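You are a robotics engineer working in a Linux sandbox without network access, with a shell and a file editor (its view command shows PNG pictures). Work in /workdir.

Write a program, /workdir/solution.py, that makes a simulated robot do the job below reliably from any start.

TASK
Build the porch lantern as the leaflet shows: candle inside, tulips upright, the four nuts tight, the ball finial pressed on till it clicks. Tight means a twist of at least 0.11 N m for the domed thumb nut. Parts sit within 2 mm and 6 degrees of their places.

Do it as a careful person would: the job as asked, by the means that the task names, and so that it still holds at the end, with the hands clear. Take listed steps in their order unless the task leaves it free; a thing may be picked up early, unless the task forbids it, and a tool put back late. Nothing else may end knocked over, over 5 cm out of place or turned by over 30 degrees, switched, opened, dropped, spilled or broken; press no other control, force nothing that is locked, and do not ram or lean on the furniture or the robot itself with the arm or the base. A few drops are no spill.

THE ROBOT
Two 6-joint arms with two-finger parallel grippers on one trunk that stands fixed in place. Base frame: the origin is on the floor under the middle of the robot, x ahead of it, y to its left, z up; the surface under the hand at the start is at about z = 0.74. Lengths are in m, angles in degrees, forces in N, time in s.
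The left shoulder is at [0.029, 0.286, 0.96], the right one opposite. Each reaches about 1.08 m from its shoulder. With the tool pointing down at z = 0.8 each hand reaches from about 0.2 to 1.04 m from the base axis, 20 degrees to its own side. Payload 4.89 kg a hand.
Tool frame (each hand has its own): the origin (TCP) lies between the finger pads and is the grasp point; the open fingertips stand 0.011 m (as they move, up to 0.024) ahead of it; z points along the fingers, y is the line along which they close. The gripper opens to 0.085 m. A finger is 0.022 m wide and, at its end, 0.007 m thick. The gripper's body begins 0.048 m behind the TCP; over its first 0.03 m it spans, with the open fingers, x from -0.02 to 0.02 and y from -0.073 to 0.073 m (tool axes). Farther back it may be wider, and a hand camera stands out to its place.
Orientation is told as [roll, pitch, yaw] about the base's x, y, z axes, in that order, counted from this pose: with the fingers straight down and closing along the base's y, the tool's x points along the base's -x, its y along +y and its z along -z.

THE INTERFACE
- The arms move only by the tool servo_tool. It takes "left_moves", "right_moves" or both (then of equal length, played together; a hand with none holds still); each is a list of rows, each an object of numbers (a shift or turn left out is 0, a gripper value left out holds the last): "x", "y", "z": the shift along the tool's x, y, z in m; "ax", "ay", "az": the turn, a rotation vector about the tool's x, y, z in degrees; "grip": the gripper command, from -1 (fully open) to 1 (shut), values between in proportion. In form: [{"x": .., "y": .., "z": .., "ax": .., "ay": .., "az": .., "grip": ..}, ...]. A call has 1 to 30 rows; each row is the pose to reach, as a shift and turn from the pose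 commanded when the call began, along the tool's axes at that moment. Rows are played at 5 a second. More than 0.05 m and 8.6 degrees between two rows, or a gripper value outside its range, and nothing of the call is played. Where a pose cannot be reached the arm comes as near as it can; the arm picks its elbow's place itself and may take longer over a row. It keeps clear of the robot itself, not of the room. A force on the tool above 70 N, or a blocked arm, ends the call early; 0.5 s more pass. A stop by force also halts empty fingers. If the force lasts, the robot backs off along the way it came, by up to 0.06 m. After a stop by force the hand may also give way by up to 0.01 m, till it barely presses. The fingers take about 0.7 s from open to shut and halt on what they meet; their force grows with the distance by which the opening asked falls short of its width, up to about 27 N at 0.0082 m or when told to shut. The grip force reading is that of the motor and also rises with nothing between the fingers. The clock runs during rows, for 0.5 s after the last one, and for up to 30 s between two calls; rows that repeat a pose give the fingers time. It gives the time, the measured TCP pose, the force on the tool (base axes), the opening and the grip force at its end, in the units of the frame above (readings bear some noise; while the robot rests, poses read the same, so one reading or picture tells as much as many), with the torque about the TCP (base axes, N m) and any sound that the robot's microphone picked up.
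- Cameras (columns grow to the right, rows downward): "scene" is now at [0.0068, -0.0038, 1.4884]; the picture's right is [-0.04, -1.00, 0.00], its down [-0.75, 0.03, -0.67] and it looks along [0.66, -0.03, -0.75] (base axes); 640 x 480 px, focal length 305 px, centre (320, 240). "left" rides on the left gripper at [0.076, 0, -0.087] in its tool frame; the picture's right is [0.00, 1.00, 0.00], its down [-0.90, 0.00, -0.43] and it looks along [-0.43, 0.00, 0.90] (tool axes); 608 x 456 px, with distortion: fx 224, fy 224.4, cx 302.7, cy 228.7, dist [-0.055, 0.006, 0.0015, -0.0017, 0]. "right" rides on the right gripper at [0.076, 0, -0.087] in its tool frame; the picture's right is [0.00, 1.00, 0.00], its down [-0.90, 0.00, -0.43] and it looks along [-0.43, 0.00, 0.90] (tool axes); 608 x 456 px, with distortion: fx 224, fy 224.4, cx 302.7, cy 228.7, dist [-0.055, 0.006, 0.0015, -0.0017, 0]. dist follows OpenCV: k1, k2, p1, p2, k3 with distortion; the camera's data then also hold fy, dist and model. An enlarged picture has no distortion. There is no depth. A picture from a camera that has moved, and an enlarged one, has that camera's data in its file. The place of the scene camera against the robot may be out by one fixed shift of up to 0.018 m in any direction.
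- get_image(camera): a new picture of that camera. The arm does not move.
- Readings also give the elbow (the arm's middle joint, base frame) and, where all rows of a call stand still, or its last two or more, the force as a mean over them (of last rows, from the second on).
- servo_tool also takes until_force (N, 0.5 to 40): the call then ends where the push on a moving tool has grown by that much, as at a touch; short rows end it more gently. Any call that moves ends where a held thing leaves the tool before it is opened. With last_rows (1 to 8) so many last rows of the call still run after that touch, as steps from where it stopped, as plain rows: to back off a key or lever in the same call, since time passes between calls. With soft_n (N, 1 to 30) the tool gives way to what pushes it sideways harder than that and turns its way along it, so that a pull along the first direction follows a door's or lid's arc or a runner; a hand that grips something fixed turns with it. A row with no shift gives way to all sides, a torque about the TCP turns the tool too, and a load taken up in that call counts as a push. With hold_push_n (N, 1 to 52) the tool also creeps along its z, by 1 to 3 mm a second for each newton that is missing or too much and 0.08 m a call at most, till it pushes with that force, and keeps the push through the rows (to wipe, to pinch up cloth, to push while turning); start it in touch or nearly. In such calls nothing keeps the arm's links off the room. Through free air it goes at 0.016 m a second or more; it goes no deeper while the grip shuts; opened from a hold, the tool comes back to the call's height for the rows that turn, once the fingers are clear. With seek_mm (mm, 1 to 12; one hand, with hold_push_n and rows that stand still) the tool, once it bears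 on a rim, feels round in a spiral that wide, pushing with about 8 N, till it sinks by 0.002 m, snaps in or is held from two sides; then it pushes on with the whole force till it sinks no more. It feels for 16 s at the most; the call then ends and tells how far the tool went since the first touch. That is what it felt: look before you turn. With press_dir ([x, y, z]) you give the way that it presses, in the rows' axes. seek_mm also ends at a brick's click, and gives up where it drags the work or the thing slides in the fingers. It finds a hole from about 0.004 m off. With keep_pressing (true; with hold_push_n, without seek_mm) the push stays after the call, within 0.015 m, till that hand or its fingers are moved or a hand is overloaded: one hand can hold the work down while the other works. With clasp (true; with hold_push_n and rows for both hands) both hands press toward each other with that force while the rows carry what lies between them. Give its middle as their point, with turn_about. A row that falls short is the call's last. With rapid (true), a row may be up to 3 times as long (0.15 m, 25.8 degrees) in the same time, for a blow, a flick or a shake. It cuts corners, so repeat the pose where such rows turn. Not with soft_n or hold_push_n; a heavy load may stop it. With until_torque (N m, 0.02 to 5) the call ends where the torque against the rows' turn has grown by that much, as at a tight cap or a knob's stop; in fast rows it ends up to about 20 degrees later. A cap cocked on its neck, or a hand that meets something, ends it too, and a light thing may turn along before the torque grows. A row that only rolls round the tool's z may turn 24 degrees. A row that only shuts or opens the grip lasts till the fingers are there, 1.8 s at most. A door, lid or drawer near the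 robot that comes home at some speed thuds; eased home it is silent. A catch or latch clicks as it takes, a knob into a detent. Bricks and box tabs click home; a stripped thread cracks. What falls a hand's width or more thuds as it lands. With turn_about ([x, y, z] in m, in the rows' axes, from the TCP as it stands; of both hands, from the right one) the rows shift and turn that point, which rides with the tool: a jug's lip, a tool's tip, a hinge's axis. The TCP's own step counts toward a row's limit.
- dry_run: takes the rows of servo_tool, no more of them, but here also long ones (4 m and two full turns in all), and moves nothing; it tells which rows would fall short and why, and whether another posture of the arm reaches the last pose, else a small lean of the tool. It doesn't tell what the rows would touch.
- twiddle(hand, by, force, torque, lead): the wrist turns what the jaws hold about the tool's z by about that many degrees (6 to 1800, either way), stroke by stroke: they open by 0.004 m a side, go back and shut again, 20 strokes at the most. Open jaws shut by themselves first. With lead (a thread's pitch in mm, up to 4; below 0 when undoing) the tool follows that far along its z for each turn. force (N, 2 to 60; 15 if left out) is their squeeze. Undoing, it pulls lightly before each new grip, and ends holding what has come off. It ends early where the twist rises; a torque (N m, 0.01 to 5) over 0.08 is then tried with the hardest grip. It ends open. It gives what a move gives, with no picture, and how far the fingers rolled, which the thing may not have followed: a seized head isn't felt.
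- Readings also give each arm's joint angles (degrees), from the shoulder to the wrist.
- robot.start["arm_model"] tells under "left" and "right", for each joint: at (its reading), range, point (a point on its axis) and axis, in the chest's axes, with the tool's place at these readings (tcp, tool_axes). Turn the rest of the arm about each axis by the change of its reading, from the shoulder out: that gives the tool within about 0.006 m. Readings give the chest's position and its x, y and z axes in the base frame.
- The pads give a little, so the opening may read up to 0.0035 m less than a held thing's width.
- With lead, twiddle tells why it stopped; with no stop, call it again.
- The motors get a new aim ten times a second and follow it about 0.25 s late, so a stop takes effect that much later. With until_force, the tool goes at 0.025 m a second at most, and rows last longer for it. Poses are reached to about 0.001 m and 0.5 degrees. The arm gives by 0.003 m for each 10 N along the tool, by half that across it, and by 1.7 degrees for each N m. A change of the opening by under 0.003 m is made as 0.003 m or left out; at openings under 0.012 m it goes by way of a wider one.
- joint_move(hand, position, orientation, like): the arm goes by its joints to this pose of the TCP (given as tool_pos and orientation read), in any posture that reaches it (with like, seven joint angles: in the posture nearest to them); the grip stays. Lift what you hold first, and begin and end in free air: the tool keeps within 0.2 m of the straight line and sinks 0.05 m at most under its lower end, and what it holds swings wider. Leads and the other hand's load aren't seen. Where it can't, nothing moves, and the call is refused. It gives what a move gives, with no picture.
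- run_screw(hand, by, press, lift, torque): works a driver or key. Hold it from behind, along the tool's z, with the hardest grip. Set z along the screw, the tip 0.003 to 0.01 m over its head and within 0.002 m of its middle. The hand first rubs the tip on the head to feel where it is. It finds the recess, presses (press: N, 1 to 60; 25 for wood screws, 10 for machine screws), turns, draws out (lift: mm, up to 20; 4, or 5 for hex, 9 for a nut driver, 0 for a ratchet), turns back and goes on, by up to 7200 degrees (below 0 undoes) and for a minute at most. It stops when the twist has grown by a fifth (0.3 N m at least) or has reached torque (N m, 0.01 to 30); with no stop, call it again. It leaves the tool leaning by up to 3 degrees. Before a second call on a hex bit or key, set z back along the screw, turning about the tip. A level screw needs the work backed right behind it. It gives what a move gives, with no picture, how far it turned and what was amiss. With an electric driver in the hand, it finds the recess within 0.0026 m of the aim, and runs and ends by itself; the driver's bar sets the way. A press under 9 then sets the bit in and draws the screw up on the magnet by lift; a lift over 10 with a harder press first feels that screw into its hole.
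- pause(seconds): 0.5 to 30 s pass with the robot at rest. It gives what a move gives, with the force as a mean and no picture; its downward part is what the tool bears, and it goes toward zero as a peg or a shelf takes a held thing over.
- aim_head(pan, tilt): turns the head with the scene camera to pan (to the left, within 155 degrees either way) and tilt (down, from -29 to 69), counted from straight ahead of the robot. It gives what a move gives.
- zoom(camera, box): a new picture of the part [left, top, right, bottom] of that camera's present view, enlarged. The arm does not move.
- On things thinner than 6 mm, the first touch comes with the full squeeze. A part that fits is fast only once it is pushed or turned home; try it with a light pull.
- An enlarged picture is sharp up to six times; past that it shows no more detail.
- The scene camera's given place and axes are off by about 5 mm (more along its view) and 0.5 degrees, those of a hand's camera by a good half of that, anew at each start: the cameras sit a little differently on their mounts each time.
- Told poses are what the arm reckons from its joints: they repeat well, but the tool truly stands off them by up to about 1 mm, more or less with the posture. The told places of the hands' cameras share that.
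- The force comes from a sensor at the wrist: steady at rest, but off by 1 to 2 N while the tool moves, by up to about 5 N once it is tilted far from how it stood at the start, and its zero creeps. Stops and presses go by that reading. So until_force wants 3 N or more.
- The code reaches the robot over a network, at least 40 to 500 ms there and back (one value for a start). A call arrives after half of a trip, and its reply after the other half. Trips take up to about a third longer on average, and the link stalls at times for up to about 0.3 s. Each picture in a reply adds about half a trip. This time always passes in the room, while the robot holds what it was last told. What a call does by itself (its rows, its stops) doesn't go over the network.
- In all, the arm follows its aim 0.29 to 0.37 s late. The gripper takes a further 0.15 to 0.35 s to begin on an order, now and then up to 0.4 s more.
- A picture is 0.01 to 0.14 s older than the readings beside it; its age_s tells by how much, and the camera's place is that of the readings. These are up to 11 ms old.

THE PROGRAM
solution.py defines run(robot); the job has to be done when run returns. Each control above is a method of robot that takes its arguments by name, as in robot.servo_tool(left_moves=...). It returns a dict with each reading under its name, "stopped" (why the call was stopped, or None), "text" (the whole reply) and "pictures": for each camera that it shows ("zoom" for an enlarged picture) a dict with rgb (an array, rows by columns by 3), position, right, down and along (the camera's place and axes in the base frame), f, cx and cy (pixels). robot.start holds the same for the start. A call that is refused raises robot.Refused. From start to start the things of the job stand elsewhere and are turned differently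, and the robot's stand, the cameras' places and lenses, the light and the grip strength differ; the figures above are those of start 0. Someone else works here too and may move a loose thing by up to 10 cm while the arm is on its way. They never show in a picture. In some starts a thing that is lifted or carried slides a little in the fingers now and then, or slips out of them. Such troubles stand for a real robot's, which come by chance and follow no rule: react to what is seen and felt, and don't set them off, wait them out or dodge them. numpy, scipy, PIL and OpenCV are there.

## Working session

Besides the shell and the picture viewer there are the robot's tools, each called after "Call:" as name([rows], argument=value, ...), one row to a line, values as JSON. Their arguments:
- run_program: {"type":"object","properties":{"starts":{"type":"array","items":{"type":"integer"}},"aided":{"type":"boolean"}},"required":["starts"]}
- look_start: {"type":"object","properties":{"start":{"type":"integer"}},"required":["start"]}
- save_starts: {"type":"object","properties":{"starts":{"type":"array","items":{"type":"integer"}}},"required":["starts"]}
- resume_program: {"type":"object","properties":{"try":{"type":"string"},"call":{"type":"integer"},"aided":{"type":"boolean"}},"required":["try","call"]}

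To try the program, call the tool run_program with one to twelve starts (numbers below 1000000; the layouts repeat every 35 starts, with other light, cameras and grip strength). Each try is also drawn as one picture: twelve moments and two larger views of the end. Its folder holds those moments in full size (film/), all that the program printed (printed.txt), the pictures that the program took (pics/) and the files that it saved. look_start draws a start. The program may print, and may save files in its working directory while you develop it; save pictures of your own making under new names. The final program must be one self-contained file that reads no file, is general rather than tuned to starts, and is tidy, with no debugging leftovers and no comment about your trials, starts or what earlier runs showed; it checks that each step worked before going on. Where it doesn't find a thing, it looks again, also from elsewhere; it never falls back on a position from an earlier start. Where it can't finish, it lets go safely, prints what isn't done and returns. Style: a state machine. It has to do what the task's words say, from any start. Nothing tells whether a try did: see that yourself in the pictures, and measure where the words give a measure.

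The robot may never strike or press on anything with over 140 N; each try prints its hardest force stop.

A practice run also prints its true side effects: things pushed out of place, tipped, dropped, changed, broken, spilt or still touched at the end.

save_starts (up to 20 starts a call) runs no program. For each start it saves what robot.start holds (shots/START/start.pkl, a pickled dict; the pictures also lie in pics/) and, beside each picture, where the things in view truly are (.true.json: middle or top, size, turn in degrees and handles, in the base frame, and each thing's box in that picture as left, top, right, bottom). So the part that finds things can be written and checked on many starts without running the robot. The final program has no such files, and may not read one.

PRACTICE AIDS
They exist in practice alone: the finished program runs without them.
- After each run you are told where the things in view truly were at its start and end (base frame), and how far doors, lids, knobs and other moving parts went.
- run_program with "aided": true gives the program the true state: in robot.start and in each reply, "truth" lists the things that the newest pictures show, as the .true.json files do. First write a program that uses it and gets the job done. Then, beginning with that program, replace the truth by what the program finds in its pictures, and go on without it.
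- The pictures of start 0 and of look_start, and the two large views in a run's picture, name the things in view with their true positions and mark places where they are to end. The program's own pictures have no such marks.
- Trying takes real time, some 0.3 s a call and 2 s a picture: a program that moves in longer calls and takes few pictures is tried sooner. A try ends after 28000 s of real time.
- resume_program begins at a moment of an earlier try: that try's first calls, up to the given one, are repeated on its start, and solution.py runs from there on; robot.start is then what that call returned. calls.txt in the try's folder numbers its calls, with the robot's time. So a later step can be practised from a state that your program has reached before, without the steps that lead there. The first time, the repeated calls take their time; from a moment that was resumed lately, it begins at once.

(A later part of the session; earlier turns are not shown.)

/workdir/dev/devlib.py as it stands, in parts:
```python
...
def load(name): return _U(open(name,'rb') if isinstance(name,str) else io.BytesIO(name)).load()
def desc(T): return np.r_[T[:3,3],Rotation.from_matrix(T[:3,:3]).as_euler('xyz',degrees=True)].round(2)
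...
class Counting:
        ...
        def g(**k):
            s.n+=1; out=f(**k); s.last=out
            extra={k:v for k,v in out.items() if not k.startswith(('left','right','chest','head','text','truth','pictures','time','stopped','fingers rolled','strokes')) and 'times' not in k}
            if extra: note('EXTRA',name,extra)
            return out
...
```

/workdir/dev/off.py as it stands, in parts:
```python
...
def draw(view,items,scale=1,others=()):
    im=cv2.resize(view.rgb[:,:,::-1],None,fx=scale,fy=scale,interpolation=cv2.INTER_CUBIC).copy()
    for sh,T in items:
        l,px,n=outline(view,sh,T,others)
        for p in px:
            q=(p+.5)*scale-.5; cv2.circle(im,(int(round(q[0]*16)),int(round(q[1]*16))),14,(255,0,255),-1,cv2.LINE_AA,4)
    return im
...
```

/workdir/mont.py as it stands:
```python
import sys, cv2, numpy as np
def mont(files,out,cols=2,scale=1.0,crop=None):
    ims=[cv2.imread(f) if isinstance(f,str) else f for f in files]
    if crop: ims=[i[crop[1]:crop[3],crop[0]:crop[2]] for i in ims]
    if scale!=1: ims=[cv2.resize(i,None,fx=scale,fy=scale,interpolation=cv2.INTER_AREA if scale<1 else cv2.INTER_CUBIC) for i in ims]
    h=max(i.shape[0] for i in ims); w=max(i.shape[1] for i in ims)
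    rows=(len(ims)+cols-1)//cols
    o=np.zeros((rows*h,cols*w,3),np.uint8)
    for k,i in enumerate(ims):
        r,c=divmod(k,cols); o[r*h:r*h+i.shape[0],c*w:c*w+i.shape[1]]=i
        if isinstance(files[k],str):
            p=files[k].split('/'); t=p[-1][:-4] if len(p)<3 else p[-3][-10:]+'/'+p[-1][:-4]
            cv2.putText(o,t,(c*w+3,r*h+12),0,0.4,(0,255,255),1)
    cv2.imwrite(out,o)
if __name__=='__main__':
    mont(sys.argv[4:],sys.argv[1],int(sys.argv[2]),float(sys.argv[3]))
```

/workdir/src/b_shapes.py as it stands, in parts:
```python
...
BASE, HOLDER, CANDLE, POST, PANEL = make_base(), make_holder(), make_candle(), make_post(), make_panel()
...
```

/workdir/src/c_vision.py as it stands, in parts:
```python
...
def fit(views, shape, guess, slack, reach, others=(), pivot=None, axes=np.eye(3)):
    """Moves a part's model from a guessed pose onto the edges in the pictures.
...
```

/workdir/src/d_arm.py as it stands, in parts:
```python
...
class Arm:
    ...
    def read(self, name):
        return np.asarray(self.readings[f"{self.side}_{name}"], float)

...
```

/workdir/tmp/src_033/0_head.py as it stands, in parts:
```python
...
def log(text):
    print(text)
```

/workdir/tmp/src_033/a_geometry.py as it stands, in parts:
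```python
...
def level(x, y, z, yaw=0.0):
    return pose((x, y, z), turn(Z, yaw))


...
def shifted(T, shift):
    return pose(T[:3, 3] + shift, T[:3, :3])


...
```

```bash
cd /workdir/runs/039_start101; sed -n '/\[242 t/,/\[275 t/p' log.txt | grep -v verify | cut -c1-170; cd ../..; python3 mont.py tmp/m.png 2 1 runs/039_start101/k076_panel.jpg runs/039_start101/k080_panel.jpg runs/039_start101/k092_panel.jpg runs/039_start101/k075_panel.jpg
```

```text
 [242 t=568 k75] choose post left
 [242 t=568 k75] locate panel right
  . measure panel [ 667.27 -188.69  748.51   -0.01   -0.02   90.69] 0.92 0.86 98
 [245 t=580 k76] approach panel right
  . plan fit [  0.     0.   104.43 180.     0.   180.  ] [ 667.25 -188.73  852.94 -179.99    0.02  -89.31] 10.98
  . measure panel [ 668.22 -188.68  748.45    0.01   -0.     85.88] 0.25 0.91 87
# approach: the panel is not where it was
  . 
 [248 t=588 k77] recover panel right
 [249 t=590 k77] choose panel 
 [249 t=590 k77] hunt panel 
  . lantern [-1.55  0.42  0.07  0.02 -0.01 -0.14] 0.71 0.61 587
 [253 t=601 k79] choose panel 
 [253 t=601 k79] locate panel right
  . measure panel [ 712.35 -188.19  748.5    -0.02   -0.03   90.7 ] 0.93 0.84 98
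 [255 t=620 k80] approach panel right
  . plan fit [  0.     0.   104.43 180.     0.   180.  ] [ 712.31 -188.24  852.93 -179.98    0.03  -89.3 ] 10.76
  . measure panel [ 713.33 -188.09  748.44    0.02    0.01   86.04] 0.25 0.91 86
# approach: the panel is not where it was
  . 
 [257 t=625 k81] recover panel right
 [258 t=628 k81] choose panel 
 [258 t=628 k81] hunt panel 
  . lantern [-0.51 -0.4   0.04  0.02 -0.01  0.03] 0.65 0.58 597
  . found a panel [ 714.1 -183.2  824.6] tilt 0.85 merit 0.66
 [262 t=638 k85] choose panel 
 [262 t=638 k85] locate panel right
  . measure panel [ 712.34 -188.21  748.5    -0.02   -0.02   90.67] 0.92 0.84 98
 [264 t=666 k86] approach panel right
  . plan fit [  0.     0.   104.43 180.     0.   180.  ] [ 712.31 -188.25  852.93 -179.98    0.02  -89.33] 10.77
  . measure panel [ 713.3  -188.53  748.44   -0.01   -0.     86.14] 0.26 0.93 85
# approach: the panel is not where it was
  . 
 [266 t=671 k87] recover panel right
 [267 t=674 k87] choose panel 
 [267 t=674 k87] hunt panel 
  . lantern [ 0.14  0.28  0.03  0.02 -0.02  0.11] 0.67 0.58 586
  . found a panel [ 713.9 -190.6  824.8] tilt 1.3 merit 0.68
 [271 t=685 k91] choose panel 
 [271 t=685 k91] locate panel right
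  . measure panel [ 712.39 -188.32  748.51   -0.02   -0.02   90.71] 0.92 0.85 98
 [273 t=715 k92] approach panel right
  . plan fit [  0.     0.   104.43 180.     0.    -0.  ] [ 712.36 -188.36  852.94  179.98   -0.02   90.71] 10.64
  . measure panel [ 712.68 -188.29  748.26   -0.02   -0.01   90.72] 0.86 0.93 182
 [275 t=720 k93] grasp panel right
```

View /workdir/tmp/m.png

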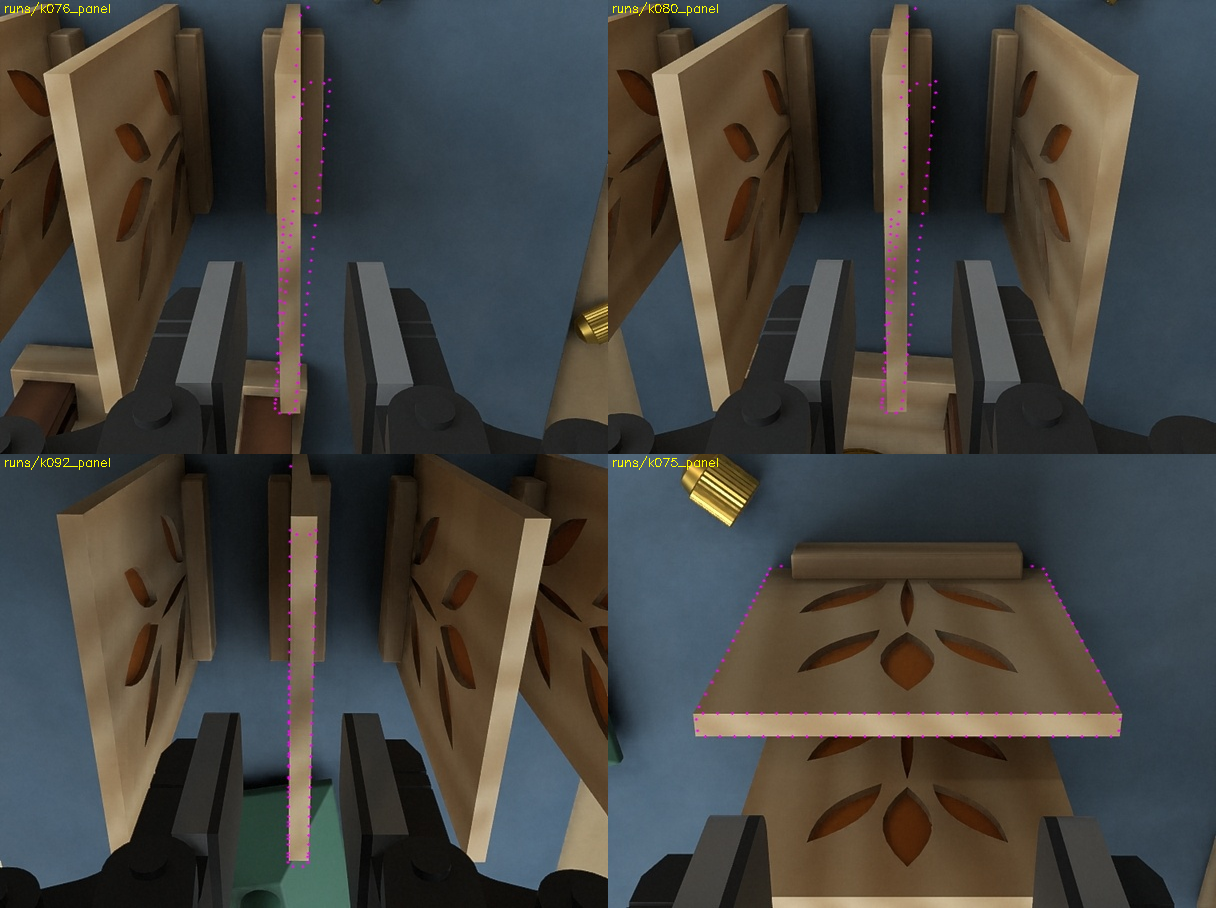

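```bash
cd /workdir/runs; for d in 039_*; do echo $d; grep -h "calibrated\|cast" $d/log.txt | cut -c1-150; done; grep "measure \|held\|lantern \|met \|free \|align " 039_start101/log.txt | sed -n '1,40p' | cut -c1-150
```

```text
039_start101
  . cast left [0.   2.52 1.03]
  . calibrated left [-0.83  3.24  1.66 -0.09 -0.17  0.04] [732.21  -5.37 748.7   -0.04   0.19  86.71]
  . cast right [ 0.    3.15 -0.35]
  . calibrated right [-0.59  1.93  9.24 -0.35  0.25 -0.22] [731.02  -4.66 748.43   0.19  -0.17  -3.07]
039_start119
  . cast left [0.   5.34 0.01]
  . calibrated left [ 0.17 -4.74  1.64  0.21  0.13  0.58] [425.97 -18.37 748.28   0.01   0.11  79.84]
  . cast right [ 0.    5.33 -1.05]
  . calibrated right [ 1.07  0.35  4.27  0.12 -0.22  0.07] [426.65 -17.7  748.98  -0.06  -0.09 -10.14]
039_start126
  . cast left [ 0.    8.1  -1.18]
  . calibrated left [-1.37  0.14  3.18 -0.24 -0.12 -0.05] [633.5  -64.05 748.44  -0.05   0.05  88.38]
  . cast right [0.   3.93 0.18]
  . calibrated right [ 2.91  1.57  4.11 -0.1   0.13 -0.1 ] [633.74 -63.69 748.79  -0.05   0.06  88.58]
039_start142
  . cast left [ 0.   -4.88  0.16]
  . calibrated left [ 1.14  1.71  5.43  0.03 -0.04 -0.04] [387.23 -52.72 748.97  -0.02   0.1   70.49]
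  . cast right [ 0.   -3.94 -0.26]
  . calibrated right [ 0.36 -1.67  0.39  0.2  -0.09 -0.09] [387.96 -53.08 749.16  -0.05   0.15  70.52]
039_start82
  . cast left [ 0.    1.14 -0.4 ]
  . calibrated left [ 1.06 -0.68  2.57  0.09 -0.25  0.28] [470.35  87.88 748.52  -0.04   0.06  87.89]
  . cast right [0.   1.85 0.5 ]
  . calibrated right [ 1.11  2.11 -3.48  0.18 -0.08  0.03] [470.95  87.69 748.03  -0.09   0.06  87.86]
039_start85
  . cast left [ 0.    1.19 -0.61]
  . calibrated left [ 0.28  0.07 -0.26 -0.06  0.12 -0.37] [509.59  83.3  748.5   -0.15  -0.04   8.5 ]
  . cast right [ 0.    0.72 -0.72]
  . calibrated right [ 0.84  3.22 -6.26  0.02 -0.02 -0.05] [509.03  83.67 748.7   -0.11   0.02   8.52]
039_start87
  . cast left [ 0.    1.33 -1.89]
  . calibrated left [-2.72  1.93 -1.86 -0.09  0.21 -0.23] [634.73 -29.97 748.72   0.06   0.07  90.14]
  . cast right [ 0.    1.23 -1.52]
  . calibrated right [-2.93  0.49  1.26 -0.05  0.14 -0.08] [635.09 -29.46 748.58  -0.08   0.03   0.39]
039_start90
  . cast left [  0.   -13.41   2.1 ]
  . calibrated left [ 1.93 -0.71  6.9  -0.2   0.13 -0.1 ] [677.21   7.79 748.69   0.03  -0.03  89.68]
  . cast right [ 0.   -1.3   0.44]
  . calibrated right [-0.17 -2.74  0.51  0.02  0.1  -0.01] [677.74   6.47 749.69   0.02  -0.    89.66]
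039_start95
  . cast left [ 0.    1.08 -0.01]
  . calibrated left [ 0.52  1.11 -2.22 -0.07  0.35  0.24] [475.5   93.54 748.69  -0.09   0.06  10.06]
  . cast right [ 0.   -2.51 -0.86]
  . calibrated right [-0.8  -3.79 -0.14 -0.16  0.14 -0.1 ] [475.75  92.74 748.55  -0.15   0.09  10.02]
039_start99
  . cast left [ 0.    1.69 -1.42]
  . calibrated left [-1.1   0.41 -2.16  0.06  0.25  0.09] [380.69   6.39 748.43  -0.04   0.03  79.58]
  . cast right [0.   0.87 0.36]
  . calibrated right [-1.89  1.07 -6.38  0.07 -0.19 -0.31] [381.15   5.86 748.83  -0.07   0.04  79.68]
  . measure holder [ 813.04 -407.88  750.29    0.     26.91  -87.4 ] 0.77 0.98 105
  . measure holder [ 811.46 -406.79  749.76    0.     25.34  -86.83] 0.81 0.98 103
  . free [-0.02  0.14  0.24  0.01 -0.21 -0.16]
  . held  [ 0.56 -1.13  0.16  0.09 -0.45 -0.  ] 0.68 0.99 82 0.68 0.74
 [60 t=177 k5] align holder right
  . held  [ 0.59 -1.11  0.02  0.22 -0.48 -0.  ] 0.68 0.97 81 0.68 0.73
  . lantern [-0.38 -0.69  0.21  0.02 -0.02 -0.13] 0.82 0.93 353
  . align 2.05 0.25 164.87
  . held  [ 0.34 -1.14  0.02  0.2  -0.43 -0.  ] 0.65 0.97 82 0.65 0.7
  . lantern [-1.09 -0.73  0.13  0.01 -0.02  0.01] 0.76 0.95 217
  . align 2.07 0.29 25.47
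  . lantern [ 0.09  0.02  0.1   0.01 -0.02  0.02] 0.78 0.96 212
  . measure candle [ 560.13 -327.88  747.52   -0.01   -0.03   -0.  ] 0.76 0.93 108
  . measure candle [ 558.24 -330.19  750.02    0.19   -0.35   -0.02] 0.68 0.92 107
  . free [-0.44 -0.36 -0.18 -0.01 -0.15 -0.11]
  . held  [ 0.47 -1.66  0.21  0.09  0.05 -0.  ] 0.79 0.9 76 0.79 0.79
 [88 t=234 k16] align candle right
  . held  [ 0.49 -1.67  0.23 -0.03  0.07  0.  ] 0.72 0.93 74 0.72 0.73
  . lantern [ 0.95  0.84  0.13  0.02 -0.02 -0.07] 0.77 0.8 482
  . align 1.23 0.15 150.25
  . held  [ 0.43 -1.68  0.29  0.07  0.01 -0.  ] 0.79 0.93 75 0.79 0.78
  . lantern [-1.19 -0.44  0.18  0.   -0.02  0.01] 0.72 0.82 328
  . align 1.99 0.48 25.37
  . lantern [ 0.51 -0.26  0.09  0.01 -0.01 -0.01] 0.77 0.96 270
  . measure post [ 691.06  151.74  748.07   -0.01   -0.03 -179.47] 0.87 1.0 112
  . measure post [ 690.73  151.83  748.41    0.07   -0.05 -179.26] 0.79 0.99 218
  . free [-0.22 -0.48  0.64 -0.05 -0.17  0.24]
  . held  [-0.26 -0.59 -0.23 -0.32  0.07  0.07] 0.91 0.99 76 0.91 0.91
 [117 t=301 k27] align post left
  . held  [-0.43 -0.56 -0.17 -0.15  0.07  0.17] 0.91 0.93 76 0.91 0.91
  . lantern [ 2.43  0.68  0.01 -0.01 -0.01 -0.06] 0.8 0.83 607
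  . align 3.44 0.33 28.64
  . held  [-0.42 -0.54 -0.21 -0.11  0.04  0.05] 0.91 0.9 76 0.91 0.92
  . lantern [-0.05  0.02  0.   -0.01 -0.01  0.03] 0.79 0.8 577
  . align 1.18 0.29 5.38
 [133 t=334 k33] align post left
  . held  [ 0.57 -0.42  0.64  0.17 -0.25  0.03] 0.87 0.93 77 0.87 0.91
  . lantern [ 0.2   0.   -0.   -0.01 -0.01 -0.08] 0.8 0.81 581
  . align 0.3 0.44 6.62
  . lantern [ 0.57 -0.2   0.02 -0.01 -0.   -0.73] 0.83 0.89 248
```

```bash
cd /workdir/runs; python3 - <<'E'
import glob,re,numpy as np
rows=[]
for d in sorted(glob.glob('03[0-9]_start*')):
    try: L=open(d+'/log.txt').read().splitlines()
    except: continue
    b={'left':[],'right':[]}; cal={}; side=None; st=''
    for l in L:
        m=re.match(r' \[\d+ t=\d+ k\d+\] (\w+) (\w*) (\w*)',l)
        if m: st,_,side=m.groups()
        if 'calibrated' in l: cal[l.split()[2]]=[float(x) for x in re.findall(r'-?\d+\.\d*',l)]
        if ' held  [' in l and st=='lift' and side: b[side].append([float(x) for x in re.findall(r'-?\d+\.\d*',l)][:3])
    for s in b:
        if len(b[s])>=3: rows.append((d,s,np.median(b[s],axis=0),cal[s][:6]))
y=np.array([r[2][1] for r in rows]); print(len(y),y.std(),np.percentile(abs(y),[50,90,97,100]))
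print('cal std',np.std([r[3] for r in rows],axis=0).round(2))
for r in sorted(rows,key=lambda r:-abs(r[2][1]))[:12]: print(r[0],r[1],int(r[0].split('start')[1])%35,r[2].round(2),r[3])
E
cd ../dev; cat > y8.py <<'E'
exec(open("/workdir/dev/off.py").read())
v,items,others=load('/workdir/runs/039_start101/k076.pkl')
G=level(667.27,-188.69,748.51,90.69)
cv2.imwrite('/workdir/tmp/m.png',draw(v,[(PANEL,G)],2,others))
for dx in (0,-1.5,1.5,-2.5,2.5):
  for dy in (0,-2.5,2.5):
    f=fit([v],PANEL,shifted(G,(dx,dy,0)),(6,6,4,3,3,6),3.0,others); g=fit([v],PANEL,shifted(G,(dx,dy,0)),(6,6,.15,.1,.1,10),3.0,others); print(dx,dy,desc(f.T),round(f.merit,2),desc(g.T),round(g.merit,2))
E
python3 y8.py
```

```text
114 0.18171009756418796 [0.1    0.242  0.3361 1.105 ]
cal std [1.94 1.92 3.38 0.18 0.15 0.18]
039_start101 right 31 [ 0.35 -1.1  -0.02] [-0.59, 1.93, 9.24, -0.35, 0.25, -0.22]
030_start11 left 11 [ 0.07 -0.46  0.08] [0.78, 2.43, -1.79, -0.09, -0.03, -0.12]
035_start25 left 25 [-0.06  0.44 -0.15] [0.77, 1.94, 8.95, -0.29, -0.21, 0.45]
038_start84 left 14 [-0.05 -0.34  0.1 ] [2.55, 0.13, 3.31, 0.26, 0.0, 0.04]
036_start53 left 18 [ 0.08 -0.33  0.06] [3.32, 0.19, 0.81, -0.21, 0.03, 0.29]
036_start52 right 17 [-0.13 -0.31 -0.06] [-0.82, -0.49, -2.15, 0.13, -0.1, 0.1]
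030_start11 right 11 [-0.09  0.3   0.01] [2.0, 2.35, -3.78, -0.34, 0.29, -0.03]
030_start10 left 10 [-0.   -0.29  0.  ] [1.46, -3.47, -1.07, 0.01, 0.12, 0.19]
032_start110 left 5 [-0.   -0.28 -0.05] [-0.01, -2.76, 3.28, 0.13, 0.12, 0.02]
035_start64 left 29 [-0.17  0.27 -0.07] [-2.27, -4.44, -0.13, 0.08, -0.2, -0.07]
036_start54 left 19 [-0.12 -0.26 -0.06] [-5.31, -1.06, 3.08, -0.03, -0.03, 0.01]
039_start90 right 20 [ 0.03 -0.24  0.03] [-0.17, -2.74, 0.51, 0.02, 0.1, -0.01]
0 0 [ 667.62 -188.6   748.91    0.38   -0.38   86.09] 0.26 [ 668.27 -188.73  748.51    0.01   -0.     85.96] 0.25
0 -2.5 [ 669.31 -188.78  748.94   -0.5    -0.37   86.09] 0.26 [ 668.26 -188.73  748.51    0.     -0.     85.92] 0.25
0 2.5 [ 667.46 -188.45  745.86    0.37    1.97   86.38] 0.32 [ 668.19 -188.71  748.51    0.     -0.     85.89] 0.26
-1.5 0 [ 664.67 -188.    743.71    0.31    0.77   90.94] 0.58 [ 665.01 -189.72  748.49    0.13   -0.01   91.03] 0.59
-1.5 -2.5 [ 664.68 -188.19  746.      0.31   -0.86   91.01] 0.56 [ 665.02 -190.44  748.51    0.13   -0.01   91.03] 0.6
-1.5 2.5 [ 664.56 -183.73  742.07    0.31   -0.17   90.89] 0.66 [ 664.98 -188.1   748.5     0.13    0.01   91.01] 0.57
1.5 0 [ 669.85 -189.74  749.8     0.28   -0.36   90.74] 0.94 [ 670.38 -190.04  748.52    0.02   -0.02   90.73] 0.9
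1.5 -2.5 [ 669.85 -189.76  749.82    0.28   -0.35   90.74] 0.94 [ 670.38 -190.08  748.51    0.02   -0.01   90.73] 0.9
1.5 2.5 [ 669.85 -189.73  748.65    0.29    0.6    90.75] 0.94 [ 670.38 -190.    748.52    0.03   -0.02   90.74] 0.9
-2.5 0 [ 664.66 -188.06  743.94    0.31    0.67   90.94] 0.57 [ 665.01 -188.65  748.5     0.14    0.     91.04] 0.59
-2.5 -2.5 [ 664.68 -188.16  745.9     0.31   -0.83   91.  ] 0.59 [ 665.03 -190.52  748.5     0.13   -0.01   91.04] 0.6
-2.5 2.5 [ 664.56 -184.21  746.99    0.34   -0.22   90.98] 0.51 [ 664.92 -185.03  748.5     0.13   -0.01   90.97] 0.56
2.5 0 [ 669.85 -189.73  749.8     0.28   -0.36   90.74] 0.94 [ 670.38 -190.04  748.52    0.03   -0.02   90.74] 0.89
2.5 -2.5 [ 669.85 -189.76  749.82    0.28   -0.35   90.74] 0.94 [ 670.38 -190.08  748.51    0.03   -0.01   90.74] 0.9
2.5 2.5 [ 669.85 -189.71  748.59    0.3     0.63   90.75] 0.94 [ 670.29 -190.02  748.52    0.07   -0.02   90.77] 0.89
```

View /workdir/tmp/m.png

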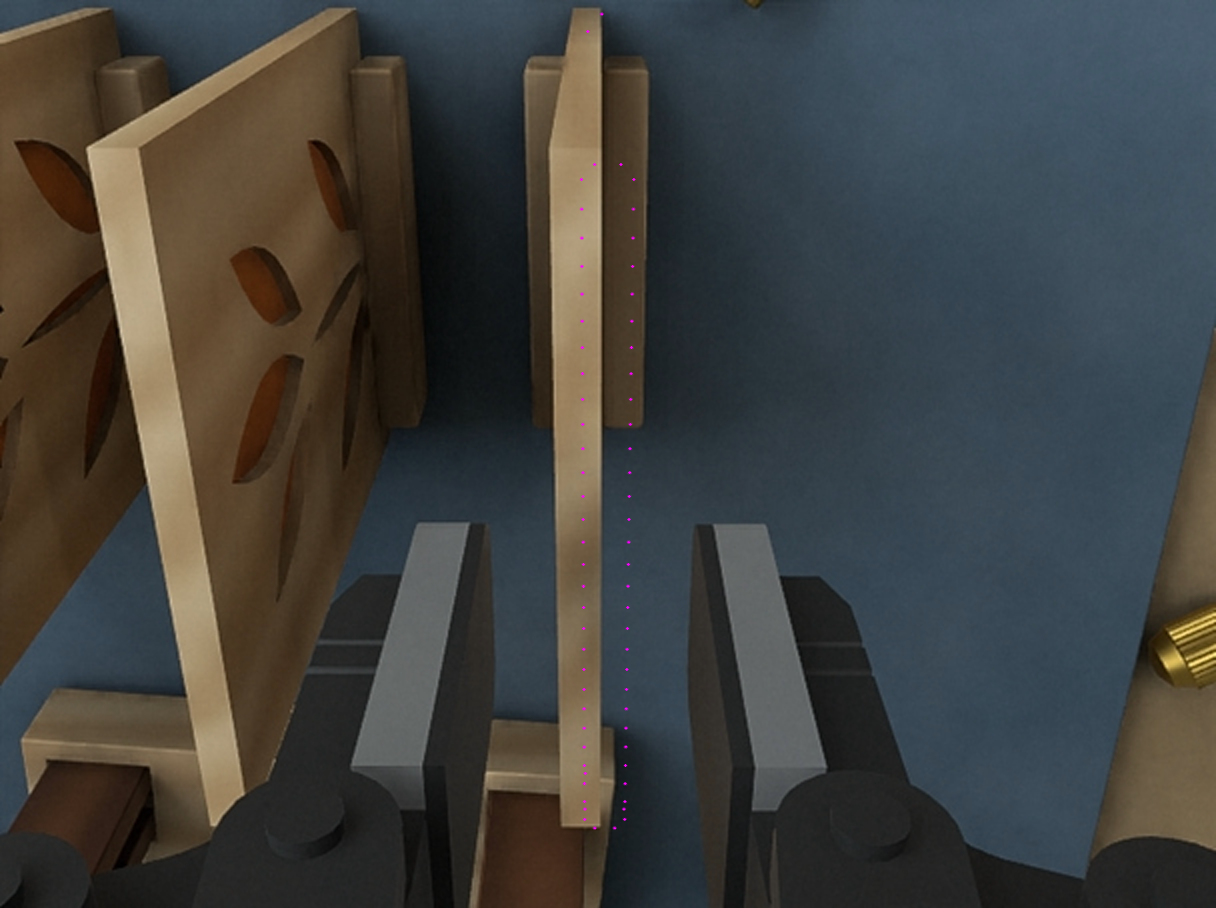

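```bash
cd /workdir; wc -l src/*; cat ed.py
```

```text
    15 src/0_head.py
   158 src/a_geometry.py
   229 src/b_shapes.py
   378 src/c_vision.py
   355 src/d_arm.py
   443 src/e_bench.py
   226 src/f_station.py
   308 src/g_plan.py
   511 src/h_job.py
  2623 total
def sub(f,a,b):
    f='/workdir/'+f; s=open(f).read(); assert s.count(a)==1,(f,s.count(a),a); open(f,'w').write(s.replace(a,b))
def cut(f,a,b,new):
    "replaces from a up to (not including) b; b=None: to the end"
    f='/workdir/'+f; s=open(f).read(); assert s.count(a)==1,(f,s.count(a),a); i=s.index(a); j=len(s) if b is None else s.index(b,i+1)
    open(f,'w').write(s[:i]+new+s[j:])
```

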